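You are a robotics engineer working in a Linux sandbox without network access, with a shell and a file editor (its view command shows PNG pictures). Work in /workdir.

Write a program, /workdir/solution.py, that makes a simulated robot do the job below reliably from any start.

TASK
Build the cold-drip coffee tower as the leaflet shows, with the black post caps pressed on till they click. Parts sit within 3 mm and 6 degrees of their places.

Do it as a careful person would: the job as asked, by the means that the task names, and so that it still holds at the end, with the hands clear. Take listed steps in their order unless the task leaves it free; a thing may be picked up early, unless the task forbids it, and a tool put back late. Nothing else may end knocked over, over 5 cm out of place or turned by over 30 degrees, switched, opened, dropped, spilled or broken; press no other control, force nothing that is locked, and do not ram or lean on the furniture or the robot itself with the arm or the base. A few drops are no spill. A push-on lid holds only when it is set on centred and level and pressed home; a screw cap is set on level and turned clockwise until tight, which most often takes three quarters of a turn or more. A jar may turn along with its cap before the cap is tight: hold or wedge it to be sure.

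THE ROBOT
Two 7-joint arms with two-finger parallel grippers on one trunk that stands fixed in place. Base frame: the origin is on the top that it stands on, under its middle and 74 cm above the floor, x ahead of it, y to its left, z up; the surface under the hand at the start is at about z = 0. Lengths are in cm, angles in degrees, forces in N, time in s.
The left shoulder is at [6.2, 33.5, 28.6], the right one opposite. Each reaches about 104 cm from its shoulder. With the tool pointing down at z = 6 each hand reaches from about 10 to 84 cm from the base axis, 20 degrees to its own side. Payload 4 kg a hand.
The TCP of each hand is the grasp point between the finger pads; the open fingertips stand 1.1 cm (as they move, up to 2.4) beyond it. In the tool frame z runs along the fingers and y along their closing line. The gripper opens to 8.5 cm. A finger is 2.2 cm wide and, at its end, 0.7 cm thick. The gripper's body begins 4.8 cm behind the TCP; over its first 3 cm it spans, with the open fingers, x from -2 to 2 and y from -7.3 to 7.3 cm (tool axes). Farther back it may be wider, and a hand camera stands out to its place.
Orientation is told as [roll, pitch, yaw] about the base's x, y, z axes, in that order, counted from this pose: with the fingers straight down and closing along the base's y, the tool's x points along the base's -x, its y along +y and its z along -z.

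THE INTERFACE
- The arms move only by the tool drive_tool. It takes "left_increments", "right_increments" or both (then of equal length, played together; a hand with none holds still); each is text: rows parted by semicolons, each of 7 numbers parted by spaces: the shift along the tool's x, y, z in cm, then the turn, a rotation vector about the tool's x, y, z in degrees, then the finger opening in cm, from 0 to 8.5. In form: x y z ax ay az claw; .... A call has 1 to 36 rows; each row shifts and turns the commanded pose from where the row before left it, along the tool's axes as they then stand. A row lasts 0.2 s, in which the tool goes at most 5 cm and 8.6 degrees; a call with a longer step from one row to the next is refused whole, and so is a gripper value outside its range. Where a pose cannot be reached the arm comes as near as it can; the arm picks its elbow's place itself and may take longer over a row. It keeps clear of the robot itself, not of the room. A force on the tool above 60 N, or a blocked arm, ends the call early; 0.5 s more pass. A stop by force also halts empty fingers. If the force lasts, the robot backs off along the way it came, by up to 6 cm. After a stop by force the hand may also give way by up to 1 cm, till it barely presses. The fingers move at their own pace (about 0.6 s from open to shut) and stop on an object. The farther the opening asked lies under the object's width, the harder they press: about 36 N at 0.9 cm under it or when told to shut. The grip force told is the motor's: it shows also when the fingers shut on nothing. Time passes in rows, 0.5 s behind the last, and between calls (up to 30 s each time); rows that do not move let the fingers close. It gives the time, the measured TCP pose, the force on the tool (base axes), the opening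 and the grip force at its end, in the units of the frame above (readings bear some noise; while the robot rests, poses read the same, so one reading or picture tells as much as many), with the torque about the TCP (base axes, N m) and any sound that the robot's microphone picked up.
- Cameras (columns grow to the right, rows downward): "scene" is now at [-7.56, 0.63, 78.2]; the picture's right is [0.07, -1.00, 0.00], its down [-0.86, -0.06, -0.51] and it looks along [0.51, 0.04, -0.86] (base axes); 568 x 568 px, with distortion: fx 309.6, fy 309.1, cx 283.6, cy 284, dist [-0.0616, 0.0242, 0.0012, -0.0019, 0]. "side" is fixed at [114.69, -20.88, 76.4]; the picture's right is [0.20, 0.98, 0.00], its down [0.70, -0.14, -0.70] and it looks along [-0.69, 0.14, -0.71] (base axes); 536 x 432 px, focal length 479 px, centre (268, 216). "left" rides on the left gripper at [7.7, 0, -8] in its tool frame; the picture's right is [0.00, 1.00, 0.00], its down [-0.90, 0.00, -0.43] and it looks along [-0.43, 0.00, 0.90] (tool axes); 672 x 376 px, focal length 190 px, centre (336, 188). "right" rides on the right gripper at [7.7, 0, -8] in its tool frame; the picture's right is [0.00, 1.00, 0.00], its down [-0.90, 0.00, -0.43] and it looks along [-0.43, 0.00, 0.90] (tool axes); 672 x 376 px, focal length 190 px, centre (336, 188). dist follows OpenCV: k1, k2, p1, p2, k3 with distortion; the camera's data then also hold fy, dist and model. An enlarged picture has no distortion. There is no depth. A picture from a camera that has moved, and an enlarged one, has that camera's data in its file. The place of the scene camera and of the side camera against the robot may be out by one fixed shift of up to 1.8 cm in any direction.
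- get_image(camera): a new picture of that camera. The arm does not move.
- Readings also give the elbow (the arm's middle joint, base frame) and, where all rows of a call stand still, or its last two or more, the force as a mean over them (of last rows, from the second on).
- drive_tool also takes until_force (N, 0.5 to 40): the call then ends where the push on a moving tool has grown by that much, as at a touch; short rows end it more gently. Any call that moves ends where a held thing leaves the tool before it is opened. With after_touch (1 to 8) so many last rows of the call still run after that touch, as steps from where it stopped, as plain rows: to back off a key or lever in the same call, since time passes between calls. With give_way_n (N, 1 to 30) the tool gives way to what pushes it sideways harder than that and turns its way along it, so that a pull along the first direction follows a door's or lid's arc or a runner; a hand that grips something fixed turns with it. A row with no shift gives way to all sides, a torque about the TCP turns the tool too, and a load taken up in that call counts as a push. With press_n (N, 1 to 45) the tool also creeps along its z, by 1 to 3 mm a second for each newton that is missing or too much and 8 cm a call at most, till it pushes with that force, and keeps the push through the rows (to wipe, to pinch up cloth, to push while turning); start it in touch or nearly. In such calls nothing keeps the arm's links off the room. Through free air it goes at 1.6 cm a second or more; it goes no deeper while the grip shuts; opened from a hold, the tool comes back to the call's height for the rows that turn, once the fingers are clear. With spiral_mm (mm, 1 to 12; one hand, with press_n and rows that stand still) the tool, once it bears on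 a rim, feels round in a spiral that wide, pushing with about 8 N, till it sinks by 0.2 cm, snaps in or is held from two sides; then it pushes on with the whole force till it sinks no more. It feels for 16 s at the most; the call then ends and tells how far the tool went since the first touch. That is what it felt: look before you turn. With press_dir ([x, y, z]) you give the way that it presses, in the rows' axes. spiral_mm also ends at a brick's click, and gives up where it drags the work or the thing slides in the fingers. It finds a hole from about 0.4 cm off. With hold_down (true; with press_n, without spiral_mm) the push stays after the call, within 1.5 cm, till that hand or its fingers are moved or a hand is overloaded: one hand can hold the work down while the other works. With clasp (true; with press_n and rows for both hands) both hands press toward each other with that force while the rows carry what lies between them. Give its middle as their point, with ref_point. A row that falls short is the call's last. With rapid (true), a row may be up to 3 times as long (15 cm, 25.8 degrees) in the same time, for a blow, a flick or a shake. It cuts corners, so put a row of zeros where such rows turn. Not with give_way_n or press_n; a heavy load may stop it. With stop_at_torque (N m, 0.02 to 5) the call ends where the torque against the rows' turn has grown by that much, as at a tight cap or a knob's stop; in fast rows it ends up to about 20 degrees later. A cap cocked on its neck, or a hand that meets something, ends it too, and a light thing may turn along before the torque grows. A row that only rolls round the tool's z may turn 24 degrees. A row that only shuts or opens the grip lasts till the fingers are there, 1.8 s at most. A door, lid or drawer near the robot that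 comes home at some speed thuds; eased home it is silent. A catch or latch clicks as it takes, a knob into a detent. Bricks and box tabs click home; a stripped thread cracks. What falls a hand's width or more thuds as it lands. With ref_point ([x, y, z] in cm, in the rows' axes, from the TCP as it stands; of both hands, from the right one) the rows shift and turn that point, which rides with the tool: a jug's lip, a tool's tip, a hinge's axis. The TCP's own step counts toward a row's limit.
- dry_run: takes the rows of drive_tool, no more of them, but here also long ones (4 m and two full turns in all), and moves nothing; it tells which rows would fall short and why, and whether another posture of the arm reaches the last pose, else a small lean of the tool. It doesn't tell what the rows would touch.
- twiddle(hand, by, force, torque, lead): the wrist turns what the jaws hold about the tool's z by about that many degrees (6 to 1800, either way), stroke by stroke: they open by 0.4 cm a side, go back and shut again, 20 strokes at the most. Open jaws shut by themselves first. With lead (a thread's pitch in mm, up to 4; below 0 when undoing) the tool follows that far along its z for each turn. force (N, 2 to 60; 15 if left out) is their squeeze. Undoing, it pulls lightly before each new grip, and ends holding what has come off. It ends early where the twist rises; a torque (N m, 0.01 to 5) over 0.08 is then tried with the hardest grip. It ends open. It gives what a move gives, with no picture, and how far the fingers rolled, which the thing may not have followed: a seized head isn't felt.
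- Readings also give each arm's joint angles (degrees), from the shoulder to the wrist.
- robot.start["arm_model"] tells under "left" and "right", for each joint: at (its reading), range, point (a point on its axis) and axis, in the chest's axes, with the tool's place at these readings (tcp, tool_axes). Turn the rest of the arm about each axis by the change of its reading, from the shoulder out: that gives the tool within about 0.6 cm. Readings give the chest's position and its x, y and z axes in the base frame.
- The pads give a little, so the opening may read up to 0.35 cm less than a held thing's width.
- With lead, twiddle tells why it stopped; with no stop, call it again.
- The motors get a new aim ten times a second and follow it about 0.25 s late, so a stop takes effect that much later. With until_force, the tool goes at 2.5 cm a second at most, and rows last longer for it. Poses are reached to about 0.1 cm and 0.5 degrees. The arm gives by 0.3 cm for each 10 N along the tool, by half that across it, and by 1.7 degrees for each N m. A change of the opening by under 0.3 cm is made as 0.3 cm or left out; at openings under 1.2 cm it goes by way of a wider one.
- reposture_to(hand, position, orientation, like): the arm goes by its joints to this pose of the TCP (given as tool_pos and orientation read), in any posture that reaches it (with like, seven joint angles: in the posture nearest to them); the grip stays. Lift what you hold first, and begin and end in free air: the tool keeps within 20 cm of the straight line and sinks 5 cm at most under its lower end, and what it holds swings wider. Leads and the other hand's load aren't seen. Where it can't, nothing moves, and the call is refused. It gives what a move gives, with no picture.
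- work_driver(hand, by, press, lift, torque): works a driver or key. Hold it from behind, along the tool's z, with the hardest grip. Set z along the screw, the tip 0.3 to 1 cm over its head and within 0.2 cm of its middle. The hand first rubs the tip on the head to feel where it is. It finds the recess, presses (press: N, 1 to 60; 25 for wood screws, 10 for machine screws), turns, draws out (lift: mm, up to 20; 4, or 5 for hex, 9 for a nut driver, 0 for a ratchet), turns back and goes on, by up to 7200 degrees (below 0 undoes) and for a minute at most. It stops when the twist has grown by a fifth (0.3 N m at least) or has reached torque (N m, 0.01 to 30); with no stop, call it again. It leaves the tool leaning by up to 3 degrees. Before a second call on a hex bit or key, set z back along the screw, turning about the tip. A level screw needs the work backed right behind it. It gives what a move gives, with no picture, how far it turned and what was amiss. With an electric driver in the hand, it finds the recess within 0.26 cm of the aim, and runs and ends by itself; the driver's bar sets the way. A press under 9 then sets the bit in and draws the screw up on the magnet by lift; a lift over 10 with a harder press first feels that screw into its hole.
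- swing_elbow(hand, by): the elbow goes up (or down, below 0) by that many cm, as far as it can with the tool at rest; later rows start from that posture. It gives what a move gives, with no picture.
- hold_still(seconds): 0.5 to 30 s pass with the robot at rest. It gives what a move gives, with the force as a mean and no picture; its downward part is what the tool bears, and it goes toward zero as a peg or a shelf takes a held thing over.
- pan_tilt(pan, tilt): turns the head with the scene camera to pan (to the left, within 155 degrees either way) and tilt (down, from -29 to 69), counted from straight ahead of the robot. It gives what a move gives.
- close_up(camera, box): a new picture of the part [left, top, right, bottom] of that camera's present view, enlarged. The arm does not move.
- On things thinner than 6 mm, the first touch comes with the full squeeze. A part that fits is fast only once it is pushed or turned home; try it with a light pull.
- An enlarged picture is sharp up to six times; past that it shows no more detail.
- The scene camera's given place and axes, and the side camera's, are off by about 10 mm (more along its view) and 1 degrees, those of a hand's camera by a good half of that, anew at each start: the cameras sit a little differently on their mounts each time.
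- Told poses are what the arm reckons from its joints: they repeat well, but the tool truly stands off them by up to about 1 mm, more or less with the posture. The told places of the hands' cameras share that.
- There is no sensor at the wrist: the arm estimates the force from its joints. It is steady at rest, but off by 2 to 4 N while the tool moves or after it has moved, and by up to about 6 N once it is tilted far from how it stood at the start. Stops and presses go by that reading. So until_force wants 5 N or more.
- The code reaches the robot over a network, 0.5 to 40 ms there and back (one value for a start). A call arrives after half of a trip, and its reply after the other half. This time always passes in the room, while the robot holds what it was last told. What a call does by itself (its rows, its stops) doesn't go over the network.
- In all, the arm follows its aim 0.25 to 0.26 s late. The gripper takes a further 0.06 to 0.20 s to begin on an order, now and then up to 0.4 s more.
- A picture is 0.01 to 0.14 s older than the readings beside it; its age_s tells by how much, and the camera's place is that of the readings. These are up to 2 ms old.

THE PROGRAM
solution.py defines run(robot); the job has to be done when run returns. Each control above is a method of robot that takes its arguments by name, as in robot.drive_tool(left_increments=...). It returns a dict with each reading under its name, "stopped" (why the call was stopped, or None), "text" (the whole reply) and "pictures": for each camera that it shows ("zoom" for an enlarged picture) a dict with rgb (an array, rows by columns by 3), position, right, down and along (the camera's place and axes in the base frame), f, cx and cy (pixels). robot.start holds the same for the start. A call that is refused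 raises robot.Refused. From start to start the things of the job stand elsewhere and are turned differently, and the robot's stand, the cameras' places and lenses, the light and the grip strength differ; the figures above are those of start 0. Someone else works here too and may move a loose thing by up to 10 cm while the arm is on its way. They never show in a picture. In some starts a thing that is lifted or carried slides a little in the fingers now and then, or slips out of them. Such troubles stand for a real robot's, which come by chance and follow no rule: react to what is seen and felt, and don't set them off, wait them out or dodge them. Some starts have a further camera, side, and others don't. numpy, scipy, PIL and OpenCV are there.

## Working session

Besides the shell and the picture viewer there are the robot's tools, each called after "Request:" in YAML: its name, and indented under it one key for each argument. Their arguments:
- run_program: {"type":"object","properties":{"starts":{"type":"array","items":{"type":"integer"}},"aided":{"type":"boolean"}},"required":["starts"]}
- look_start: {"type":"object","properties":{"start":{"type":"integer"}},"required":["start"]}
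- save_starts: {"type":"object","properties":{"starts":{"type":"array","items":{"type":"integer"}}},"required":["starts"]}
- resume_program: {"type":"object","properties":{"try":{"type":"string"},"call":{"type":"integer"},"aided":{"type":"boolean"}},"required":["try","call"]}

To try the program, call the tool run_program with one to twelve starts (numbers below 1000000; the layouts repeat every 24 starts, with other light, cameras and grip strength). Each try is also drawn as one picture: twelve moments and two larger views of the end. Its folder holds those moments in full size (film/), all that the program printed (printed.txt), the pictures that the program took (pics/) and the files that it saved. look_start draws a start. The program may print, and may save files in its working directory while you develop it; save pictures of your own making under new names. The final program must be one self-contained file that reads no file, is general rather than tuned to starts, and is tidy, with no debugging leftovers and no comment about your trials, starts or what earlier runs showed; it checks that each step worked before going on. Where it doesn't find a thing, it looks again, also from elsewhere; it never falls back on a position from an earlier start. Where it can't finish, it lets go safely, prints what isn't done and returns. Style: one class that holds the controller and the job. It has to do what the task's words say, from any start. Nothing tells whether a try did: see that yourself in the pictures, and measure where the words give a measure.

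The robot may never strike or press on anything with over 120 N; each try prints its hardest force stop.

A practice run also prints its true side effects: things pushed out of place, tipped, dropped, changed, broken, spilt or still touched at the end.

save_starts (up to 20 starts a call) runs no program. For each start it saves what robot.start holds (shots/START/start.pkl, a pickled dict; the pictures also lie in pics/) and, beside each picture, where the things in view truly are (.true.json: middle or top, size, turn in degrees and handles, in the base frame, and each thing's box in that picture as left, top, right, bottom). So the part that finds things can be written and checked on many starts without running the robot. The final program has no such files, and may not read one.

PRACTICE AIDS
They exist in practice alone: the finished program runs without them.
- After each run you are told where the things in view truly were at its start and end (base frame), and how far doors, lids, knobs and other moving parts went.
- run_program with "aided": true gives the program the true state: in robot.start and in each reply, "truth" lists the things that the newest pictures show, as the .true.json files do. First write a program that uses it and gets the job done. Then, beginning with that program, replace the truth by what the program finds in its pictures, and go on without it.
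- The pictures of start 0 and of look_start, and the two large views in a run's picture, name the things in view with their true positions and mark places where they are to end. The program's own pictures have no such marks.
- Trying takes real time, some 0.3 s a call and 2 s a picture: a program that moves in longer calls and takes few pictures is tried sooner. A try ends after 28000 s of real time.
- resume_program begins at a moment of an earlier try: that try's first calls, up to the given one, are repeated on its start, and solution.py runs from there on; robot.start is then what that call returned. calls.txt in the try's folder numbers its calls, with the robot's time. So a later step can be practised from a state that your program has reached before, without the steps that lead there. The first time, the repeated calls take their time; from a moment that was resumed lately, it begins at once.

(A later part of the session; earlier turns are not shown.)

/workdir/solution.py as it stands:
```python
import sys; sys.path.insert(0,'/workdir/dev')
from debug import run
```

```bash
cd /workdir; cat src/g_job.py
```

```text
# -------------------------------------------------------------------- the job

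PICTURE = np.array([672, 376])
PARKING = (44, 44, 38)
PLAIN_POSTURE = [0, 10, 0, 85, 0, 87, 0]
STATIONS = [(57, 44, 38), (58, 14, 38), (32, 12, 38), (36, 34, 38)]
CALIBRATION_VIEWS = [(30, 0, 0), (20, 45, 0), (30, 110, 5), (20, -45, 0), (30, -110, -5)]
SURVEY_AREA = np.array([(2, -12), (86, 66)])
FOUND, FOUND_CLOSE = 0.3, 0.4
TOUCH_FORCE, SEAT_FORCES, CLICK_FORCES = 8, (15, 25), (25, 35, 45, 45)
ARM_GIVE = 0.03
LAST_SHOVE = 1.6
PLAY = 0.06
AWKWARD = 18
SETBACKS_PER_STEP, SHIFTS_PER_PART = 7, 4


class Setback(Exception):
    """A step did not work out and has to be begun anew."""


class TowerBuilder:
    """Drives both arms, looks with their cameras, and builds the tower."""

    def __init__(self, robot):
        self.robot = robot
        self.reading = robot.start
        self.hands = [self.describe_hand("left", 1), self.describe_hand("right", -1)]
        self.body = np.vstack([column((-2, 0), 4, 70), *(column(hand.shoulder, 7, 36) for hand in self.hands)])
        self.base = Record(shape=BASE, pose=None)
        self.steps = leaflet_steps(self.base)
        self.fixed, self.loose, self.ghosts = [], [], []
        self.spots, self.shifts = None, Counter()
        self.clicked = False

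    def describe_hand(self, name, side):
        start = self.robot.start
        joints, picture = start["arm_model"][name]["point"], start["pictures"][name]
        hand = Record(name=name, side=side, opening=8.5, load=None, grip=None, held=None, failures=[],
                      shoulder=np.add(start["chest position"], (*joints[0][:2], joints[1][2])),
                      focal=picture["f"], mount_error=np.eye(4), centre=None)
        hand.mount = inverse(self.tool(hand)) @ self.told_camera(picture)
        return hand

    # Readings and moves

    def tool(self, hand):
        turned_by = Rotation.from_euler("xyz", self.reading[hand.name + "_orientation"], degrees=True)
        return frame(self.reading[hand.name + "_tool_pos"], turned_by.as_matrix() @ FINGERS_DOWN)

    def width(self, hand):
        return min(self.reading[hand.name + "_width"], 8.5)

    def holds(self, hand):
        return hand.load is not None and self.width(hand) > 0.25

    def is_at(self, hand, pose, shift, angle):
        miss = inverse(pose) @ self.tool(hand)
        return np.linalg.norm(miss[:3, 3]) < shift and np.linalg.norm(turn_of(miss[:3, :3])) < angle

    def drive(self, hand, rows, **options):
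        """Play rows of shifts and turns; True if none of them was cut short."""
        for first in range(0, len(rows), 36):
            text = "; ".join(" ".join(f"{value:.4f}" for value in (*row, hand.opening)) for row in rows[first:][:36])
            self.reading = self.robot.drive_tool(**{hand.name + "_increments": text}, **options)
            self.clicked |= any(word in str(self.reading.get("heard")) for word in ("snap", "click"))
            self.log_reply(options)
            if self.reading["stopped"]:
                return False
        return True

    def move(self, hand, poses, pace=3.6, **options):
        """Go through the poses at so many cm a row, slowing down at corners."""
        rows, last, last_way = [], self.tool(hand), np.zeros(3)
        for pose in poses:
            step, way = inverse(last) @ pose, (pose - last)[:3, 3]
            twist = turn_of(step[:3, :3])
            count = int(np.ceil(max(np.linalg.norm(way), np.linalg.norm(twist) / 2.2) / pace - 0.01))
            if count > 0:
                rows += [np.zeros(6)] * bool(unit(way) @ last_way < 0.5 and way.any() and last_way.any())
                rows += [np.r_[turn(-twist * k / count) @ step[:3, 3], twist] / count for k in range(count)]
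                last, last_way = pose, unit(way)
        return self.drive(hand, rows + [np.zeros(6)], **options)

    def settle(self, hand, goal):
        """Take out what a move has left between the tool and its goal."""
        for _ in range(3):
            if not self.is_at(hand, goal, 0.06, 0.4):
                self.log("      settle", (self.tool(hand) - goal)[:3, 3].round(2), turn_of((inverse(goal) @ self.tool(hand))[:3, :3]).round(1))
                self.move(hand, [goal], 0.6)
        if not self.is_at(hand, goal, 0.3, 2):
            raise Setback(f"the {hand.name} hand falls short")

    def rise(self, hand, height, pace=3.6):
        self.move(hand, [shifted(self.tool(hand), height * Z)], pace)

    def feel_down(self, hand, way):
        self.move(hand, [shifted(self.tool(hand), -way * Z)], 0.2, until_force=TOUCH_FORCE)

    def press_down(self, hand, force, **options):
        """Push down with this force, and ease off again."""
        self.drive(hand, np.zeros((8, 6)), press_n=force, press_dir=(-self.tool(hand)[2, :3]).tolist(), **options)
        self.log("   pressing", self.tool(hand)[:3, 3].round(2), self.reading[hand.name + "_contact_force"])
        self.rise(hand, ARM_GIVE * max(self.reading[hand.name + "_contact_force"][2], 0), 0.3)

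    def set_fingers(self, hand, opening):
        hand.opening = float(np.clip(opening, 0, 8.5))
        self.drive(hand, np.zeros((2, 6)))

    def built(self):
        return [step.part for step in self.steps if step.part]

    def obstacles(self, but=None, parts=None):
        parts = self.fixed + (self.loose + self.built() if parts is None else parts)
        return np.vstack([self.body, *(place(part.pose, part.shape.skin) for part in parts if part is not but)])

    @staticmethod
    def load_points(hand):
        return None if hand.load is None else place(hand.held, hand.load.shape.skin)

    def route(self, hand, goal):
        return plan_route(hand.shoulder, self.tool(hand), goal, max(hand.opening, self.width(hand)),
                          self.obstacles(), self.load_points(hand))

    def travel(self, hand, goal):
        """Go to a pose through free air."""
        poses = self.route(hand, goal)
        if poses is None:
            raise Setback(f"the {hand.name} hand finds no free way")
        if not self.move(hand, poses):
            raise Setback(self.reading["stopped"])
        if not self.is_at(hand, goal, 1.2, 4):
            self.log("short", goal[:3, 3].round(1), turn_of(inverse(goal)[:3, :3] @ self.tool(hand)[:3, :3]).round(1), self.reading["text"][:900])
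            raise Setback(f"the {hand.name} hand falls short")

    @staticmethod
    def upright(hand, position, twist=0):
        """A pose with the fingers down and the camera on the side away from the shoulder."""
        return frame(position, turn(Z * (180 + twist + bearing(position - hand.shoulder))) @ FINGERS_DOWN)

    def parking(self, hand):
        return self.upright(hand, np.multiply(PARKING, (1, hand.side, 1)))

    def unfold(self, hand):
        """Rise clear of everything and take the plain elbow-up posture at the parking place."""
        self.rise(hand, max(PARKING[2] + 4 - self.tool(hand)[2, 3], 0))
        goal = self.parking(hand)
        self.reading = self.robot.reposture_to(hand=hand.name, position=goal[:3, 3].tolist(), like=PLAIN_POSTURE,
                                               orientation=[0, 0, float(bearing(-goal[:3, 0]))])

    def twist_of_arm(self, hand):
        """The largest angle among the joints that turn the arm about its own length."""
        return np.abs(self.reading[hand.name + "_joint angles"][:6:2]).max()

    def is_parked(self, hand):
        return self.is_at(hand, self.parking(hand), 1.2, 5)

    def park(self, hand):
        try:
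            if not self.is_parked(hand):
                self.travel(hand, self.parking(hand))
        except Setback:
            self.unfold(hand)
        if self.twist_of_arm(hand) > 45:
            self.unfold(hand)

    # Pictures

    @staticmethod
    def told_camera(picture):
        return frame(picture["position"], np.c_[picture["right"], picture["down"], picture["along"]])

    def view_from(self, hand, tool):
        """What the hand's camera would take in at this pose of the tool."""
        return make_view(tool @ hand.mount @ hand.mount_error, hand.focal, PICTURE / 2, PICTURE, tool,
                         self.width(hand), self.load_points(hand))

    def enlarge(self, hand, corner, size):
        return self.robot.close_up(camera=hand.name, box=np.r_[corner, corner + size].tolist())["pictures"]["zoom"]

    def as_view(self, hand, picture, rgb, distance):
        view = make_view(self.told_camera(picture) @ hand.mount_error, picture["f"], (picture["cx"], picture["cy"]),
                         rgb.shape[1::-1], self.tool(hand), self.width(hand), self.load_points(hand))
        return with_picture(view, rgb, distance)

    def panorama(self, hand):
        """All that the camera sees ahead of the fingers, three times enlarged."""
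        size = PICTURE / 3
        tiles = [[self.enlarge(hand, size * (across, down), size) for across in range(3)] for down in range(2)]
        rgb = np.vstack([np.hstack([tile["rgb"] for tile in row]) for row in tiles])
        return self.as_view(hand, tiles[0][0], rgb, self.tool(hand)[2, 3] + 8)

    def close_view(self, hand, parts, margin=0.8):
        """An enlarged picture of the parts."""
        view = self.view_from(hand, self.tool(hand))
        points = np.vstack([place(part.pose, part.shape.edges[:, :3]) for part in parts])
        distance = max(np.median((points - view.eye) @ view.axes[2]), 5)
        pixels = project(view, points).clip(0, PICTURE)
        extent = np.ptp(pixels, axis=0) + 2 * margin * hand.focal / distance
        size = PICTURE * np.clip(np.max(extent / PICTURE), 1 / 6, 1)
        picture = self.enlarge(hand, ((pixels.min(0) + pixels.max(0) - size) / 2).clip(0, PICTURE - size), size)
        return self.as_view(hand, picture, picture["rgb"], distance)

    def look_at(self, hand, parts, near, margin=0.8):
        """Pictures of the parts from two good places round a pose of the tool."""
        places, level = [], turn_onto(near[:3, 2], -Z) @ near[:3, :3]
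        for shift in grid((-10, -5, 0, 5, 10), span(12, 6), (0, 4, 9)):
            tool = shifted(near, level @ (shift * (1, 1, -1)))
            if posture(hand.shoulder, tool)[0] > 1:
                shown = np.mean([share_shown(part, self.view_from(hand, tool)) for part in parts])
                places.append((shown - 0.012 * np.linalg.norm(shift * (1, 1, 1.5)), tool))
        views, obstacles, opening = [], self.obstacles(), max(hand.opening, self.width(hand))
        for _, tool in sorted(places, key=lambda entry: -entry[0]):
            if (len(views) < 2 and all(np.linalg.norm((tool - view.tool)[:2, 3]) > 9 for view in views)
                    and clearance(tool, opening, obstacles, TRAY_TOP, self.load_points(hand)) > 1.5
                    and self.route(hand, tool)):
                self.travel(hand, tool)
                views.append(self.close_view(hand, parts, margin))
        return views or [self.close_view(hand, parts, margin)]

    # Finding things

    def tour(self, hand, attempt):
        """Panoramas of the hand's side of the table, each attempt from other places."""
        shift = (5 * heading(140 * attempt) - 4 * X) * bool(attempt)
        views = []
        for station in STATIONS:
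            tool = self.upright(hand, (station + shift) * (1, hand.side, 1), (0, 35, -35)[attempt % 3])
            if self.route(hand, tool):
                self.travel(hand, tool)
                views.append(self.panorama(hand))
        return views

    def calibrate(self, hand, panoramas):
        """Find the base, and from views all round it how the hand's camera truly sits."""
        stances = upright_stances(BASE, [0])
        base = max((part for view in panoramas for part in find(BASE, stances, [view], (10, -40), (80, 40), 2)),
                   key=lambda part: part.score)
        if base.score < FOUND:
            raise Setback("the base is not to be seen")
        base.pose = frame(base.pose[:3, 3] * (1, 1, 0), turn(Z * bearing(base.pose[:3, 0])))
        views = []
        for height, twist, aside in CALIBRATION_VIEWS:
            tool = self.upright(hand, base.pose[:3, 3] + (0, aside, height), twist)
            if self.route(hand, tool):
                self.travel(hand, tool)
                views.append(self.close_view(hand, [base], 1.5))
                self.fit_mount(hand, base, views, 1.2, panoramas)
        self.fit_mount(hand, base, views + panoramas, 0.4, [])
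        self.log(hand.name, "mount", hand.mount_error[:3, 3].round(2), turn_of(hand.mount_error[:3, :3]).round(2), base.pose[:3, 3].round(2), [round(float(support(BASE, base.pose, [v])), 2) for v in views])
        if len(views) < 3 or min(support(BASE, base.pose, [view]) for view in views) < 0.45:
            hand.mount_error = np.eye(4)
            raise Setback("the views of the base do not agree")
        self.base.pose, hand.centre = base.pose, base.pose[:3, 3]

    @staticmethod
    def fit_mount(hand, base, views, reach, others):
        before = frame(views[0].eye, views[0].axes.T)
        base.pose = fit(BASE, base.pose, views, (1, 1, 0.001, 0.01, 0.01, 3), reach, calibrate=True)
        change = inverse(before) @ frame(views[0].eye, views[0].axes.T)
        hand.mount_error = hand.mount_error @ change
        for view in others:
            camera = frame(view.eye, view.axes.T) @ change
            view.eye, view.axes = camera[:3, 3], camera[:3, :3].T

    def get_ready(self, attempt):
        """Calibrate both cameras, and find the base, the leaflet and the parts."""
        for hand in sorted(self.hands, key=lambda hand: hand.side * self.tool(hand)[1, 3]):
            self.unfold(hand)
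        tours = []
        for hand in self.hands:
            tours.append(self.tour(hand, attempt))
            self.calibrate(hand, tours[-1])
            self.park(hand)
        stances = upright_stances(LEAFLET, [0])
        sheet = max((part for views in tours for part in find(LEAFLET, stances, views, (0, -45), (60, 45), 4)),
                    key=lambda part: part.score)
        self.log("leaflet", describe(sheet), f"{sheet.score:.2f}")
        self.fixed = [self.base, sheet] if sheet.score > FOUND else [self.base]
        self.take_stock(tours, 14)

    def survey(self, attempt):
        """Look the table over anew."""
        tours = []
        for hand in self.hands:
            tours.append(self.tour(hand, attempt))
            self.park(hand)
        self.follow_base(sum(tours, []))
        if not any(hand.load for hand in self.hands):
            self.take_stock(tours, 14 + 10 * attempt)

    def follow_base(self, views):
        """Find the base again; what stands on it has moved with it."""
        def agreement(change):
            return np.mean([support(part.shape, change @ part.pose, views) for part in tower])

        tower, middle = [self.base, *self.built()], self.base.pose[:2, 3]
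        found = find(BASE, upright_stances(BASE, [0]), views, middle - 12, middle + 12, 3)[0].pose
        changes = [frame(found[:3, 3] * (1, 1, 0), turn(Z * (bearing(found[:3, 0]) + quarter)))
< truncated lines 300-411 >
...return min(filter(None, plans), key=effort, default=None)

    def is_handy(self, shape, pose):
        """Whether a part at this pose can be built in with ease when its turn comes."""
        turn_index = max(k for k, step in enumerate(self.steps) if step.shape is shape)
        tower, part = finished_tower(self.base), Record(shape=shape, pose=pose)
        later = [other for other in self.loose if among(other.shape, [top.shape for top in tower[turn_index + 1:]])]
        obstacles = self.obstacles(parts=tower[:turn_index] + later)
        return any(plan_transfer(takes(hand, part, obstacles), tower[turn_index].pose, obstacles, AWKWARD)
                   for hand in self.hands)

    def free_rests(self, part):
        """Poses on bare spots of the table in which the part could be left, the roomiest spots first."""
        spots, radii = self.spots
        others = cKDTree(self.obstacles(but=part, parts=finished_tower(self.base) + self.loose))
        room = np.minimum(others.query(spots + 2 * Z)[0], others.query(spots + 12 * Z)[0] - 3)
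        merit = np.minimum(radii, 6) + np.minimum(room, 14) - np.abs(spots[:, 0] - 45) / 8
        for _ in range(6):
            k = np.argmax(merit)
            for pose in rests_at(part.shape, spots[k]):
                if np.hypot(*(place(pose, part.shape.skin) - spots[k])[:, :2].T).max() + 0.8 < min(radii[k], room[k]):
                    yield pose
            merit[np.linalg.norm(spots - spots[k], axis=1) < 9] = -np.inf

    def plan_shift(self, part):
        """A plan to leave an awkward part where it is handy, or at least less overturned; or None."""
        obstacles, second_best = self.obstacles(but=part), None
        ways = [list(takes(hand, part, obstacles)) for hand in self.hands]
        for pose in self.free_rests(part):
            plans = [plan_transfer(ways_of_hand, pose, obstacles) for ways_of_hand in ways]
            plan = min(filter(None, plans), key=lambda plan: plan.cost, default=None)
            if plan and self.is_handy(part.shape, pose):
                return plan
            if plan and pose[2, 2] > part.pose[2, 2] + 0.3:
                second_best = second_best or plan
        return second_best

    def make_handy(self, part):
        """Shift a part that lies badly, or that the tower would shut in, if that can be done now."""
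        part.handy = part.handy or self.is_handy(part.shape, part.pose)
        plan = None if part.handy else self.plan_shift(part)
        if plan:
            self.log("shift to", describe(Record(shape=part.shape, pose=plan.target)))
            self.shifts[part.shape.name] += 1
            self.pick(plan, 5)
            part.pose = plan.target
            self.set_down(plan.hand)
            self.relocate(part, self.look_at(plan.hand, [part], self.tool(plan.hand), 3), 3)
        return plan is not None

    def pick(self, plan, lift):
        """Measure the plan's part from close by, grip it and lift it."""
        hand, part = plan.hand, plan.part
        self.log(f"{part.shape.name}, {hand.name} hand, t {self.reading['t']}", self.reading[hand.name + "_joint angles"])
        for other in self.hands:
            if other is not hand or self.twist_of_arm(hand) > 110:
                self.park(other)
        hand.opening = plan.grip.opening
        try:
            views = self.look_at(hand, [part], plan.take @ frame(-8 * Z), 1.5)
            seen = self.relocate(part, views, 1.5)
            self.keep("near", views, [part])
            if not seen:
                raise Setback(f"the {part.shape.name} has gone from its place")
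            closer = self.choose([part], [hand], plan.target)
            if closer is None:
                raise Setback(f"the fingers find no room at the {part.shape.name}")
            plan = closer
            self.log("  ", describe(part), f"{part.score:.2f} cost {plan.cost:.1f} grip {plan.grip.cost:.1f} pitch {angle_between(plan.grip.tool[:3, 2], -Z):.0f} lean {angle_between(plan.take[:3, 2], -Z):.0f}")
            self.grasp(plan)
        except Setback:
            hand.failures.append(plan.take)
            self.ghosts.append(Record(shape=part.shape, pose=part.pose))
            raise
        self.loose = [other for other in self.loose if other is not part]
        hand.load, hand.held = part, inverse(self.tool(hand)) @ part.pose
        self.rise(hand, 2.5, 0.8)
        self.rise(hand, lift - 2.5)
        self.measure_load(hand)

    def grasp(self, plan):
        hand, part = plan.hand, plan.part
        hand.grip, hand.opening = plan.grip, plan.grip.opening
        clear = backed_off(plan.take, part, plan.grip)
        self.travel(hand, clear)
        self.settle(hand, clear)
        self.confirm(hand, part)
        try:
            if not self.move(hand, [plan.take], 0.5, until_force=TOUCH_FORCE):
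                self.log("   met at", (inverse(plan.take) @ self.tool(hand))[:3, 3].round(2), self.reading[hand.name + "_contact_force"])
                raise Setback(f"the fingers met something at the {part.shape.name}")
            self.confirm(hand, part)
            self.set_fingers(hand, 0)
            self.log("   grip", self.width(hand), self.reading[hand.name + "_grasp_force"], self.reading[hand.name + "_contact_force"], (inverse(plan.take) @ self.tool(hand))[:3, 3].round(2))
            if abs(self.width(hand) - plan.grip.width) > min(0.6, plan.grip.width / 2):
                raise Setback(f"the fingers did not close on the {part.shape.name}")
        except Setback:
            self.let_go(hand, part)
            raise

    def let_go(self, hand, part):
        self.set_fingers(hand, hand.grip.opening)
        hand.load = None
        self.move(hand, [backed_off(self.tool(hand), part, hand.grip)], 1.2)

    def hold_at(self, hand, pose):
        """The best pose of the tool that has the hand's load at this pose, or None."""
        grip = Record(**{**vars(hand.grip), "tool": inverse(hand.held)})
        return best_hold(hand, hand.load.shape, pose, grip, self.obstacles())[1]

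    def set_down(self, hand):
        """Leave the hand's load at its place on the table."""
        part = hand.load
        tool = self.hold_at(hand, part.pose)
        self.travel(hand, shifted(part.pose @ inverse(hand.held) if tool is None else tool, 3 * Z))
        self.feel_down(hand, 3.5 + TRAY_TOP)
        part.pose, part.handy = self.tool(hand) @ hand.held, False
        self.log("   set down", describe(part), self.reading[hand.name + "_contact_force"])
        self.loose.append(part)
        self.let_go(hand, part)

    def height_over(self, hand, step):
        return (self.tool(hand) @ hand.held - seat_of(step))[2, 3]

    def line_up(self, hand, step, like):
        """Bring the part to just above the mouth of its seat, the tool turned most like a given pose.

        The seat's play is used to lead the tower back toward the middle of its base.
        """
        def above(height):
            drift = (np.mean([under.part.pose[:3, 3] for under in step.on], 0) - hand.centre) * (1, 1, 0)
            seat = shifted(aligned(step.shape, seat_of(step), like @ hand.held), -np.clip(drift / 2, -PLAY, PLAY))
            return shifted(seat, (step.depth + height) * Z) @ inverse(hand.held)

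        self.measure_bearers(hand, step, above(3))
        self.measure_load(hand)
        self.travel(hand, above(2.5))
        self.measure_load(hand)
        self.move(hand, [above(0.4)], 0.8)
        self.settle(hand, above(0.4))

    def lower(self, hand, step, force):
        """Lower the part into its seat, and press it in where it sticks; True if it went home."""
        self.clicked = False
        self.feel_down(hand, self.height_over(hand, step))
        self.log("   touch at", (self.tool(hand) @ hand.held - seat_of(step))[:3, 3].round(2), self.reading[hand.name + "_contact_force"], f"lean {angle_between(self.tool(hand)[:3, 2], -Z):.0f}")
        if step.shape is CAP and self.holds(hand):
            self.press_down(hand, SEAT_FORCES[0])
        for spiral in ({}, {"spiral_mm": 4}):
            if self.height_over(hand, step) > SEATED * 2 / 3:
                self.measure_load(hand)
            if self.height_over(hand, step) > (SEATED if spiral or step.shape is CAP else SEATED * 2 / 3):
                self.press_down(hand, force, **spiral)
                self.log("   pressed to", spiral, (self.tool(hand) @ hand.held - seat_of(step))[:3, 3].round(2), self.reading[hand.name + "_contact_force"])
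        if not self.holds(hand):
            raise Setback(f"the {step.shape.name} slipped from the fingers")
        return self.height_over(hand, step) <= SEATED

    def put(self, hand, step):
        part, like = hand.load, self.hold_at(hand, seat_of(step))
        if like is None:
            raise Setback(f"the {part.shape.name} cannot be seated from this grip")
        try:
            for force in SEAT_FORCES:
                self.line_up(hand, step, like)
                if self.lower(hand, step, force):
                    part.pose, step.part = self.tool(hand) @ hand.held, part
                    return self.let_go(hand, part)
                self.rise(hand, step.depth + 3 - self.height_over(hand, step), 0.8)
            raise Setback(f"the {part.shape.name} does not go into its seat")
        except Setback:
            if self.holds(hand):
                hand.failures.append(like)
            raise

    def check(self, hand, step):
        """Look that the part sits in its place."""
        part = step.part
        views = self.look_at(hand, [part], self.tool(hand) @ frame(-3 * Z))
        seen = self.relocate(part, views, 0.8)
        self.log("   check", f"{part.score:.2f}", (part.pose - seat_of(step))[:3, 3].round(2), f"tilt {angle_between(part.pose[:3, 2], Z):.1f}")
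        self.log_truth(hand, part)
        self.keep("check", views, [part])
        if seen and not is_home(part, step):
            self.measure_bearers(hand, step, self.tool(hand))
        if not seen or not is_home(part, step):
            raise Setback(f"the {part.shape.name} does not sit in its place")

    def click_home(self, hand, cap):
        """Press on a cap's crown with the shut fingertips, harder and harder, till it clicks."""
        self.set_fingers(hand, 0)
        above = self.upright(hand, place(cap.pose, Z * (CAP.height + tip_reach(0) + 1.2)))
        self.travel(hand, above)
        self.settle(hand, above)
        self.feel_down(hand, 2)
        self.log(f"   crown at {self.tool(hand)[2, 3] - above[2, 3] + 1.2:.2f}")
        for force in CLICK_FORCES:
            if not self.clicked:
                self.press_down(hand, force)
                self.log(f"   {force} N: {self.tool(hand)[2, 3] - above[2, 3] + 1.2:.2f}", self.clicked, self.reading[hand.name + "_contact_force"])
        if not self.clicked:
            self.rise(hand, -LAST_SHOVE, 0.15)
            self.log("   shove", self.clicked, self.reading[hand.name + "_contact_force"])
        self.move(hand, [above], 0.8)
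        self.set_fingers(hand, 4)
        if not self.clicked:
            raise Setback("the post cap does not click")

    def fetch(self, step):
        """Take up a part for the step; gives the hand that holds it."""
        for part in sorted(self.loose, key=lambda part: part.shape is step.shape):
            while self.shifts[part.shape.name] < SHIFTS_PER_PART and self.make_handy(part):
                pass
        plan = self.choose([part for part in self.loose if part.shape is step.shape], self.hands, seat_of(step))
        if plan is None:
            raise Setback(f"no {step.shape.name} is in sight and reach")
        self.pick(plan, max(step.depth + 1.5, 5))
        return plan.hand

    def adopt(self, step, part):
        """Count a part that was found in its seat as built in; gives a hand that has come to look at it."""
        hand = min(self.hands, key=lambda hand: np.linalg.norm(part.pose[:3, 3] - hand.shoulder))
        for other in self.hands:
            self.park(other)
        self.travel(hand, self.upright(hand, place(part.pose, Z * (part.shape.height + 5))))
        self.loose = [other for other in self.loose if other is not part]
        step.part, self.clicked = part, step.clicked
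        return hand

    def build_in(self, step):
        seated = [part for part in self.loose if part.shape is step.shape and is_home(part, step)]
        if seated:
            hand = self.adopt(step, seated[0])
        else:
            hand = next((hand for hand in self.hands if hand.load), None) or self.fetch(step)
            self.put(hand, step)
        try:
            step.clicked = self.clicked
            self.check(hand, step)
            if step.shape is CAP and not step.clicked:
                self.click_home(hand, step.part)
                step.clicked = True
                self.check(hand, step)
        except Setback:
            self.doubt(step)
            raise

    # Setbacks and the whole job

    def withdraw(self):
        """Take both hands out of the way, with what they still hold."""
        for hand in self.hands:
            if not self.holds(hand):
                hand.load = None
            if not self.is_parked(hand):
                self.rise(hand, 4, 1.2)
            self.park(hand)
            if not hand.load:
                hand.opening = 8.5

    def build(self):
        setbacks, troubled = Counter(), False
        while (step := self.next_step()) and setbacks[id(step)] <= SETBACKS_PER_STEP:
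            attempt = setbacks[id(step)]
            try:
                self.checkpoint(troubled)
                if not self.fixed:
                    self.get_ready(attempt)
                elif troubled:
                    self.withdraw()
                    for hand in self.hands:
                        if hand.load and (attempt % 3 == 0 or hand.load.shape is not step.shape):
                            self.set_down(hand)
                            self.park(hand)
                    self.survey(attempt - 1)
                else:
                    self.build_in(step)
                troubled = False
            except (Setback, self.robot.Refused) as setback:
                print(f"Setback at the {step.shape.name}: {setback}")
                self.log("SETBACK", setback, self.reading["t"])
                setbacks[id(step)] += 1
                troubled = True
        self.finish()

    def finish(self):
        try:
            self.withdraw()
            for hand in self.hands:
                if hand.load:
                    self.set_down(hand)
                    self.park(hand)
        except (Setback, self.robot.Refused) as setback:
            print(f"The hands are not clear: {setback}")
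        missing = [step.shape.name for step in self.steps if not step.part]
        print("Not built in: " + ", ".join(missing) if missing else "The tower is built.")


def run(robot):
    TowerBuilder(robot).build()
```

```bash
cd /workdir; sed -n 296,415p src/g_job.py
```

```text
        tower, middle = [self.base, *self.built()], self.base.pose[:2, 3]
        found = find(BASE, upright_stances(BASE, [0]), views, middle - 12, middle + 12, 3)[0].pose
        changes = [frame(found[:3, 3] * (1, 1, 0), turn(Z * (bearing(found[:3, 0]) + quarter)))
                   @ inverse(self.base.pose) for quarter in (0, 90, 180, 270)]
        change = max(changes, key=agreement)
        self.log("base", found[:3, 3].round(2), f"{agreement(change):.2f} old {agreement(np.eye(4)):.2f}")
        if agreement(change) > agreement(np.eye(4)) + 0.06:
            for part in tower:
                part.pose = change @ part.pose
            for hand in self.hands:
                hand.centre = place(change, hand.centre)

    def take_stock(self, tours, count):
        """Find the parts that are still to be built in, from each hand's panoramas."""
        wanted = [step.shape for step in self.steps if not step.part]
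        candidates, everywhere = list(self.loose), sum(tours, [])
        for part in candidates:
            part.pose = fit(part.shape, part.pose, everywhere, (0.1, 0.1, 0.05, 1, 1, 1), 0.25)
            part.score = max(likeness(part.shape, part.pose, views) for views in tours)
        for shape in {shape.name: shape for shape in wanted}.values():
            for hand, views in zip(self.hands, tours):
                low, high = np.sort(SURVEY_AREA * (1, hand.side), 0)
                candidates += find_anyhow(shape, (0, TRAY_TOP), views, low, high, count)
        decks = [part.pose[2, 3] + part.shape.height for part in self.built() if part.shape.folds]
        for floor in [seat_of(self.next_step())[2, 3], BASE_TOP, *decks]:
            middle = self.base.pose[:2, 3]
            candidates += find_anyhow(wanted[0], [floor], everywhere, middle - 10, middle + 10, 3)
        for part in candidates:
            doubts = sum(ghost.shape is part.shape and same_thing(part, ghost) for ghost in self.ghosts)
            part.score *= 0.7 ** (doubts + 2 * sunk(part.shape, part.pose) + 0.3 * (part.pose[2, 2] < 0.7))
        self.log_candidates(candidates)
        self.loose = []
        for part in sorted(candidates, key=lambda part: -part.score):
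            missing = sum(shape is part.shape for shape in wanted) - sum(p.shape is part.shape for p in self.loose)
            if part.score > FOUND and missing and not any(same_thing(part, p) for p in self.built() + self.loose):
                self.loose.append(part)
        landmarks = [part.pose[:3, 3] for part in self.fixed + self.loose] + [hand.shoulder for hand in self.hands]
        self.spots = bare_spots(everywhere, landmarks)
        self.log("spots", [int((self.spots[1] > r).sum()) for r in (3, 4, 5, 6, 7)])
        self.log("stock", *[f"\n   {describe(p)} {p.score:.2f}" for p in self.loose])

    @staticmethod
    def relocate(part, views, reach):
        """Measure a part anew near where it was; True if it is there."""
        middle = place(part.pose, part.shape.middle)[:2]
        poses = [fit(part.shape, part.pose, views, (0.3, 0.3, 0.3, 3, 3, 3), 0.35)]
        poses += [p.pose for p in find(part.shape, part.pose[None], views, middle - reach, middle + reach, 2)]
        scores = [support(part.shape, pose, views) * (not sunk(part.shape, pose)) for pose in poses]
        part.score = max(scores)
        if part.score > FOUND_CLOSE:
            part.pose = poses[int(np.argmax(scores))]
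        return part.score > FOUND_CLOSE

    def confirm(self, hand, part):
        """A last look that the part still lies where it was measured."""
        view = self.close_view(hand, [part])
        pose = fit(part.shape, part.pose, [view], (0.05, 0.05, 0.05, 0.5, 0.5, 0.5), 0.15)
        self.log(f"   confirm {support(part.shape, pose, [view]):.2f}", (pose - part.pose)[:3, 3].round(2))
        self.keep("confirm", [view], [part])
        if support(part.shape, pose, [view]) < FOUND and share_shown(part, view) > 0.25:
            raise Setback(f"the {part.shape.name} has been moved")

    def measure_bearers(self, hand, step, near):
        """Measure the parts that bear a step's part, from round a pose of the tool."""
        bearers = [under.part for under in step.on]
        views = self.look_at(hand, bearers, near)
        self.keep("seat", views, bearers)
        for under, part in zip(step.on, bearers):
            pose = fit(part.shape, part.pose, views, (0.3, 0.3, 0.04, 1, 1, 1.5), 0.4)
            self.log("   bearer", describe(Record(shape=part.shape, pose=pose)), f"{support(part.shape, pose, views):.2f} moved", (pose - part.pose)[:3, 3].round(2))
            if support(part.shape, pose, views) < 0.2:
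                self.doubt(under)
                raise Setback(f"the {part.shape.name} is not where it was")
            part.pose = pose

    def measure_load(self, hand):
        """Measure how the part lies in the fingers, where it may have slid or swung."""
        shape, tool = hand.load.shape, self.tool(hand)
        if not self.holds(hand):
            raise Setback(f"the {shape.name} is not in the fingers")
        view = self.close_view(hand, [Record(shape=shape, pose=tool @ hand.held)], 1.2)
        view.load, pad = None, tip_reach(hand.grip.width) * Z
        best = fit(shape, tool @ hand.held, [view], (0.05, 0.04, 0.1, 0.3, 0.5, 0.5), 0.3, tool[:3, :3])
        best_score = max(support(shape, best, [view]), 0.2) + 0.06
        for slide, swing in grid((0, 0.4, 0.9, 1.4, 1.9, 2.4, -0.4), (0, 5, -5, 12, -12, 22, -22)):
            guess = shifted(tool @ frame(pad, turn(Y * swing)) @ frame(-pad) @ hand.held, -slide * Z)
            pose = fit(shape, guess, [view], (0.08, 0.04, 0.3, 0.3, 2, 1), 0.3, tool[:3, :3])
            score = support(shape, pose, [view]) - 0.02 * abs(slide) - 0.02 * abs(swing) / shape.height
            if score > best_score:
                best, best_score = pose, score
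        self.log_held(hand, best, support(shape, best, [view]), view)
        hand.held = inverse(tool) @ best

    # Handling

    def next_step(self):
        return next((step for step in self.steps if not step.part), None)

    def doubt(self, step):
        """Count a step's part as loose again, unless it is fixed or bears others."""
        if among(step, self.steps) and not any(other.part and among(step, other.on) for other in self.steps):
            self.loose.append(step.part)
            step.part = None

    def choose(self, parts, hands, target, budget=COST_LIMIT):
        """The best plan to bring one of the parts to a pose, or None; one that is there already comes first."""
        def effort(plan):
            way = np.linalg.norm((plan.part.pose - target)[:2, 3])
            return plan.cost + min(way, 12) + np.linalg.norm(plan.part.pose[:3, 3] - plan.hand.shoulder) / 40

        plans = []
        for part in parts:
            obstacles = self.obstacles(but=part)
            plans += [plan_transfer(takes(hand, part, obstacles), target, obstacles, budget) for hand in hands]
        return min(filter(None, plans), key=effort, default=None)

    def is_handy(self, shape, pose):
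        """Whether a part at this pose can be built in with ease when its turn comes."""
        turn_index = max(k for k, step in enumerate(self.steps) if step.shape is shape)
```

```bash
cd /workdir; cat dev/strip.py dev/stub.sh dev/build.py dev/debug.py dev/ed.py dev/show.sh dev/ts.py; ls dev; ls runs | tail -30; df -h /workdir | tail -1
```

```text
import glob,re,sys
src=''.join(open(f).read() for f in sorted(glob.glob('/workdir/src/?_*.py')))
out=[l for l in src.split('\n') if not re.match(r'\s*self\.(log\w*|keep|checkpoint)\(',l) and not l.endswith('# dbg')]
open(sys.argv[1] if len(sys.argv)>1 else '/workdir/solution.py','w').write('\n'.join(out))
print(len(out),'lines')
printf "import sys; sys.path.insert(0,'/workdir/dev')\nfrom debug import run\n" > /workdir/solution.py
import glob
src=''.join(open(f).read() for f in sorted(glob.glob('/workdir/src/?_*.py')))
open('/workdir/dev/tower.py','w').write(src)
import build, pickle, traceback, time, os, json
import tower
from tower import *
from vt import draw
np.set_printoptions(suppress=True,linewidth=170)
def describe(part):
    return f"{part.shape.name} {place(part.pose, part.shape.middle).round(2)} tilt {angle_between(part.pose[:3, 2], Z):.1f}"
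tower.describe=describe
SHAPES={v.name:v for v in vars(tower).values() if isinstance(v,Record) and hasattr(v,'skin')}
class P(pickle.Pickler):
    def persistent_id(self,o): return o.name if isinstance(o,Record) and hasattr(o,'skin') else None
class U(pickle.Unpickler):
    def persistent_load(self,k): return SHAPES[k]
class Counting:
    def __init__(s,r): s.r=r; s.calls=0; s.start=r.start; s.Refused=r.Refused; s.truth=[]; s.base=None; s.note(r.start)
    def note(s,r):
        if r.get('truth'):
            t=r['truth']; s.truth=t['things'] if isinstance(t,dict) else t
            s.base=next((x for x in s.truth if 'tower base' in x['name']),s.base)
    def __getattr__(s,k):
        f=getattr(s.r,k)
        def g(**kw):
            s.calls+=1; r=f(**kw); s.note(r); return r
        return g
class Debug(TowerBuilder):
    n=0
    def log(self,*w):
        with open('log.txt','a') as f: print(*w,file=f)
    def log_candidates(self,c): self.cands=c
    def log_reply(self,options):
        r=self.reading
        if 'spiral_mm' in options: self.log('   SPIRAL',[l[:260] for l in r['text'].split('\n') if 'spiral' in l or 'felt' in l or 'touch' in l])
        if os.path.exists('/workdir/dev/watch.txt'):
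            name,stop=open('/workdir/dev/watch.txt').read().strip().split(',')
            q=self.robot.r.get_image(camera='scene')
            self.log('WATCH',self.robot.calls,r['right_tool_pos'],r['right_orientation'],[(t['centre'],t['tilt']) for t in q['truth'] if t['name']==name and t['tilt']>0])
            if self.robot.calls>int(stop): raise KeyError('stop')
        if r['stopped'] and 'as much as was asked' not in r['stopped']: self.log('stopped:',r['stopped'])
        for l in r['text'].split('\n'):
            if any(w in l for w in ('sound','click','thud','heard')): self.log('   SOUND',l[:200],[k for k in r if 'sound' in k or 'hear' in k])
    def log_held(self,hand,best,score,view):
        if best is None: self.log('   held NOT SEEN'); best=self.tool(hand)@hand.held
        new=inverse(self.tool(hand))@best
        self.log(f"   held {score:.2f} w {self.width(hand)} foot",(new-hand.held)[:3,3].round(2),"turn",turn_of((new@inverse(hand.held))[:3,:3]).round(1))
        self.keep("held",[view],[Record(shape=hand.load.shape,pose=best)])
    def log_truth(self,hand,part):
        m=place(part.pose,part.shape.middle); r=self.robot
        if r.truth and r.base:
            t=min(r.truth,key=lambda x:np.linalg.norm(np.array(x['centre'])-m))
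            self.log('   TRUE',t['name'],'|',hand.name,(np.array(t['centre'])-r.base['centre'])[:2].round(2),t['centre'][2],t['tilt'],'own',(m-hand.centre)[:2].round(2))
    def take_stock(self,*a):
        import fcntl
        with open(f'/tmp/stock{os.getpid()%2}.lock','w') as f:
            fcntl.flock(f,fcntl.LOCK_EX); super().take_stock(*a)
    def keep(self,tag,views,parts):
        os.makedirs('dbg',exist_ok=True)
        for v in views:
            self.n+=1; cv2.imwrite(f'dbg/{self.n:03d}_{tag}_{parts[0].shape.name.replace(" ","")}.jpg',draw(v,[(p.shape,p.pose) for p in parts])[...,::-1])
    def checkpoint(self,troubled):
        os.makedirs('state',exist_ok=True)
        self.log(f'@call {self.robot.calls} troubled {troubled} real {time.time()-self.t0:.0f}')
        with open(f'state/{self.robot.calls}.pkl','wb') as f: P(f).dump({k:v for k,v in vars(self).items() if k not in('robot','cands','tours')})
def run(robot):
    t=time.time(); robot=Counting(robot)
    if robot.start['t']>0:
        path=open('/workdir/dev/resume.txt').read().strip()
        b=Debug.__new__(Debug); vars(b).update(U(open(path,'rb')).load()); b.robot=robot; b.ghosts=getattr(b,"ghosts",[]); robot.calls=int(os.path.basename(path)[:-4])
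    else: b=Debug(robot)
    b.t0=t
    try: b.build()
    except Exception: print(traceback.format_exc()[-900:])
    print('built',sum(bool(s.part) for s in b.steps),'real %.0f s'%(time.time()-t))
def edit(p,*pairs):
    p='/workdir/'+p; s=open(p).read()
    for a,b in pairs:
        assert s.count(a)>=1,(p,a)
        s=s.replace(a,b)
    open(p,'w').write(s)
def between(p,start,end,new):
    p='/workdir/'+p; s=open(p).read()
    i=s.index(start); j=s.index(end,i+1) if end else len(s)
    open(p,'w').write(s[:i]+new+s[j:])
#!/bin/bash
# show.sh run from-pattern n : log without stock lists
grep -v "^   [a-z ]* \[.*tilt [0-9.]* [0-9.]* *$" /workdir/runs/$1/log.txt | grep -v "settle\|^stock\|^spots\|TRUE" | grep -m1 -B${4:-14} -A$3 "$2" | cut -c1-150
# offline stock-taking test
from debug import *
from data import load,V
from t4 import NAMES,cal
import sys
class Fake: pass
class Q(Debug):
    def log(self,*w): pass
for s in map(int,sys.argv[1:]):
    D,T=load(s); t=time.time()
    st=pickle.load(open(f'/workdir/shots/{s}/start.pkl','rb')); r=Fake(); r.start=st
    b=Q(r); tb=[x for x in T if 'base' in x['name']][0]
    b.base.pose=frame((*tb['centre'][:2],0),turn(Z*(tb['yaw']+90))); b.fixed=[b.base]
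    tours=[[V(p,cal[s,h]) for p in D[h].pans] for h in ('left','right')]
    b.take_stock(tours,14)
    out=[]
    for p in b.loose:
        e=min(np.linalg.norm(place(p.pose,p.shape.middle)-x['centre']) for x in T if NAMES.get(x['name']) is p.shape)
        if (e>0.5 and not p.shape.folds and not (p.shape is CAP and e<7)) or e>2.2 and p.shape is not CAP: out.append('BAD '+describe(p)+f' {p.score:.2f} e {e:.1f}')
        elif p.score<0.5: out.append(f'{p.shape.name} {p.score:.2f}')
    fake=[]
    for sh in SHAPES.values():
        if sh.handles:
            c=[p for p in b.cands if p.shape is sh and not any(same_thing(p,q) for q in b.loose)]
            m=max(c,key=lambda p:p.score,default=None)
            if m and m.score>0.3: fake.append(f'{sh.name} {m.score:.2f}')
    out.append('FALSE: '+', '.join(fake))
    print(s,len(b.loose),f'{time.time()-t:.0f}s',' | '.join(out),flush=True)
__pycache__
base.py
build.py
cal.pkl
cal17_left.npy
cal17_right.npy
collect.py
data.py
debug.py
ed.py
held.py
inst.pkl
m.py
m_base.py
m_prof.py
meas.py
mem.py
mkinst.py
rect.py
resume.txt
sheet.py
show.sh
spots.py
src_v1
strip.py
stub.sh
t1.py
t2.py
t3.py
t4.py
t5.py
t6.py
t7.py
t8.py
t9.py
tower.py
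tp.py
tp2.py
tp3.py
truth.py
ts.py
ts2.py
vt.py
012_start3
013_start17
013_start3
014_start3
015_start0
015_start2
015_start23
015_start6
016_start17
016_start2
016_start21
016_start9
017_start25
017_start28
017_start29
017_start31
017_start32
017_start34
017_start35
017_start36
018_start26
018_start31
018_start35
018_start37
018_start38
018_start39
018_start40
018_start42
019_start42
020_start42
/dev/vda        252G  6.2G   75G   8% /
```

```bash
cd /workdir; python3 dev/strip.py /tmp/sol.py; python3 -c "
import ast;ast.parse(open('/tmp/sol.py').read());print('ok')"; grep -n "describe(\|self.log\|keep(" /tmp/sol.py; python3 -m pyflakes /tmp/sol.py 2>&1 | head; cp /tmp/sol.py solution.py; cp -r src dev/src_v2
```

```text
1546 lines
ok
python3.13: No module named pyflakes
```

Request:
run_program:
  starts: [43,44,45]
  aided: false

```text
start 43: the program ran to its end; ended at 1101 s after 936 calls; force stops 0; side effects: none; picture: runs/021_start43/film.png
truly, at the start (base frame, cm): coffee tower base middle [45.4, -2.0, 1.3], turned 101.0 degrees; walnut post middle [44.8, -45.9, 7.8], turned 94.0 degrees; brass post middle [38.1, -43.7, 6.6], turned 94.0 degrees; walnut post middle [44.4, -40.5, 7.8], turned 94.0 degrees; brass post middle [37.8, -38.2, 6.6], turned 94.0 degrees; walnut post middle [44.1, -35.0, 7.8], turned 94.0 degrees; brass post middle [37.4, -32.7, 6.6], turned 94.0 degrees; walnut shelf middle [56.8, -40.1, 2.5], turned 94.0 degrees; maple shelf middle [53.5, -29.9, 2.5], turned 154.0 degrees; coffee carafe middle [46.2, 15.1, 5.2], turned -130.0 degrees; brewing cup middle [48.7, 25.6, 5.0], turned 90.0 degrees; steel filter middle [55.5, 13.9, 4.8], turned 58.0 degrees; brass dripper middle [57.8, 28.6, 3.2],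 turned -166.0 degrees; water funnel middle [68.6, 36.2, 4.4], turned -107.0 degrees; funnel lid middle [53.0, 38.9, 2.5], turned 7.0 degrees; post cap middle [44.2, -28.9, 2.3], turned 4.0 degrees
truly, at the end (base frame, cm): coffee tower base middle [45.4, -2.0, 1.3], turned 101.0 degrees; walnut post middle [39.0, -3.2, 7.5], turned -160.0 degrees; brass post middle [47.6, 4.2, 18.7], turned -161.0 degrees; walnut post middle [49.8, -7.0, 7.5], turned 154.0 degrees; brass post middle [43.5, -38.1, 2.2], turned 77.0 degrees; walnut post middle [47.6, 4.3, 7.5], turned 140.0 degrees; brass post middle [38.9, -3.2, 18.7], turned 124.0 degrees; walnut shelf middle [43.8, -2.3, 12.2], turned 101.0 degrees; maple shelf middle [53.5, -29.9, 2.5], turned 154.0 degrees; coffee carafe middle [45.4, -1.9, 6.2], turned -145.0 degrees; brewing cup middle [45.5, -2.0, 14.9], turned 47.0 degrees; steel filter middle [45.5, -2.0, 16.7], turned 42.0 degrees; brass dripper middle [57.8, 28.6, 3.2], turned -166.0 degrees; water funnel middle [68.6, 36.2, 4.4], turned -107.0 degrees; funnel lid middle [53.1, 38.9, 2.5], turned 7.0 degrees; post cap middle [44.2, -28.9, 2.3], turned 4.0 degrees
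Setback at the brass post: stopped in row 4 (right hand): the held thing left the tool; the commanded pose is now the measured one
Setback at the brass post: the fingers met something at the brass post
Setback at the brass post: the fingers did not close on the brass post
Setback at the brass post: the fingers did not close on the brass post
Setback at the brass post: the fingers did not close on the brass post
Setback at the brass post: the fingers met something at the brass post
Setback at the brass post: the brass post has gone from its place
Setback at the brass post: the brass post has gone from its place
Setback at the brass post: the fingers did not close on the brass post
Not built in: brass post, maple shelf, post cap, post cap, post cap, brass dripper, water funnel, funnel lid

start 44: the program ran to its end; ended at 836 s after 669 calls; force stops 0; side effects: none; picture: runs/021_start44/film.png
truly, at the start (base frame, cm): coffee tower base middle [46.3, -4.7, 1.3], turned 86.0 degrees; walnut post middle [44.5, -46.0, 7.8], turned 90.0 degrees; brass post middle [38.0, -43.3, 6.6], turned 90.0 degrees; walnut post middle [44.5, -40.5, 7.8], turned 90.0 degrees; brass post middle [38.0, -37.8, 6.6], turned 90.0 degrees; walnut post middle [44.5, -35.0, 7.8], turned 90.0 degrees; brass post middle [38.0, -32.3, 6.6], turned 90.0 degrees; walnut shelf middle [56.8, -40.9, 2.5], turned 90.0 degrees; maple shelf middle [54.2, -30.5, 2.5], turned 150.0 degrees; coffee carafe middle [37.1, 13.8, 4.6], turned 11.0 degrees; brewing cup middle [47.8, 28.2, 5.0], turned 81.0 degrees; steel filter middle [54.8, 26.7, 4.8], turned 145.0 degrees; brass dripper middle [46.0, 15.9, 3.2], turned -144.0 degrees; water funnel middle [45.9, 39.1, 5.6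], turned -9.0 degrees; funnel lid middle [64.2, 34.3, 2.8], turned -108.0 degrees; post cap middle [45.0, -29.0, 2.3], turned 0.0 degrees
truly, at the end (base frame, cm): coffee tower base middle [46.3, -4.7, 1.3], turned 86.0 degrees; walnut post middle [39.7, -4.3, 7.5], turned -165.0 degrees; brass post middle [49.9, 0.8, 18.7], turned -161.0 degrees; walnut post middle [49.3, -10.6, 7.5], turned -150.0 degrees; brass post middle [39.8, -4.3, 18.7], turned -159.0 degrees; walnut post middle [50.0, 0.8, 7.5], turned 116.0 degrees; brass post middle [49.3, -10.6, 18.7], turned 105.0 degrees; walnut shelf middle [44.7, -4.6, 12.2], turned 87.0 degrees; maple shelf middle [47.1, -6.2, 23.2], turned -153.0 degrees; coffee carafe middle [46.3, -4.7, 6.2], turned 28.0 degrees; brewing cup middle [46.4, -4.8, 14.9], turned 66.0 degrees; steel filter middle [46.5, -4.9, 16.7], turned 100.0 degrees; brass dripper middle [46.3, -4.8, 23.3], turned -99.0 degrees; water funnel middle [46.3, -4.8, 28.4], turned -69.0 degrees; funnel lid middle [46.4, -4.8, 33.6], turned -144.0 degrees; post cap middle [49.9, 0.8, 24.8], turned 33.0 degrees
Setback at the post cap: the post cap has been moved
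The tower is built.

start 45: the program ran to its end; ended at 1049 s after 875 calls; force stops 0; side effects: none; picture: runs/021_start45/film.png
truly, at the start (base frame, cm): coffee tower base middle [44.2, -3.2, 1.3], turned 91.0 degrees; walnut post middle [44.5, -46.0, 7.8], turned 90.0 degrees; brass post middle [38.0, -43.3, 6.6], turned 90.0 degrees; walnut post middle [44.5, -40.5, 7.8], turned 90.0 degrees; brass post middle [38.0, -37.8, 6.6], turned 90.0 degrees; walnut post middle [44.5, -35.0, 7.8], turned 90.0 degrees; brass post middle [38.0, -32.3, 6.6], turned 90.0 degrees; walnut shelf middle [56.8, -40.9, 2.5], turned 90.0 degrees; maple shelf middle [54.2, -30.5, 2.5], turned 150.0 degrees; coffee carafe middle [57.7, 17.3, 5.2], turned 140.0 degrees; brewing cup middle [48.7, 25.1, 5.0], turned 91.0 degrees; steel filter middle [36.8, 9.3, 4.2], turned 118.0 degrees; brass dripper middle [40.3, 19.9, 3.2], turned 152.0 degrees; water funnel middle [37.8, 29.1, 5.6], turned 30.0 degrees; funnel lid middle [69.9, 11.4, 1.6], turned -128.0 degrees; post cap middle [45.0, -29.0, 2.3], turned 0.0 degrees
truly, at the end (base frame, cm): coffee tower base middle [44.3, -3.2, 1.3], turned 91.0 degrees; walnut post middle [37.7, -3.2, 7.5], turned -156.0 degrees; brass post middle [47.4, 2.6, 18.7], turned -163.0 degrees; walnut post middle [47.7, -8.8, 7.5], turned 150.0 degrees; brass post middle [37.7, -3.2, 18.7], turned -161.0 degrees; walnut post middle [47.5, 2.6, 7.5], turned 120.0 degrees; brass post middle [47.7, -8.8, 18.7], turned 120.0 degrees; walnut shelf middle [42.6, -3.2, 12.2], turned 91.0 degrees; maple shelf middle [45.1, -4.6, 23.2], turned -149.0 degrees; coffee carafe middle [44.2, -3.1, 6.2], turned 111.0 degrees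; brewing cup middle [44.3, -3.1, 14.9], turned 61.0 degrees; steel filter middle [44.2, -3.0, 16.7], turned 55.0 degrees; brass dripper middle [44.3, -3.2, 23.3], turned 101.0 degrees; water funnel middle [44.3, -3.2, 28.4], turned -3.0 degrees; funnel lid middle [44.2, -3.2, 33.6], turned -161.0 degrees; post cap middle [47.4, 2.6, 24.8], turned 0.0 degrees
Setback at the walnut shelf: stopped in row 14 (right hand): the held thing left the tool; the commanded pose is now the measured one
Setback at the walnut shelf: stopped in row 6 (left hand): the held thing left the tool; the commanded pose is now the measured one
Setback at the brass dripper: the fingers met something at the brass dripper
The tower is built.
```

```bash
cd /workdir; ls runs/021_start43 runs/021_start43/film; ls runs/021_start43/pics | tail -5; grep -n -i "left the tool\|stopped" runs/021_start43/calls.txt | head -20; sed -n 1,5p runs/021_start43/calls.txt | cut -c1-200
```

```text
runs/021_start43:
calls.txt
film
film.png
pics
printed.txt
solution.py

runs/021_start43/film:
00_0s.png
01_33s.png
02_74s.png
03_125s.png
04_180s.png
05_229s.png
06_322s.png
07_398s.png
08_565s.png
09_738s.png
10_1010s.png
11_1101s.png
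974_zoom.png
979_zoom.json
979_zoom.png
981_zoom.json
981_zoom.png
1 1.7 s drive_tool
2 9.4 s reposture_to
3 10.7 s drive_tool
4 18.1 s reposture_to
5 19.6 s drive_tool
```

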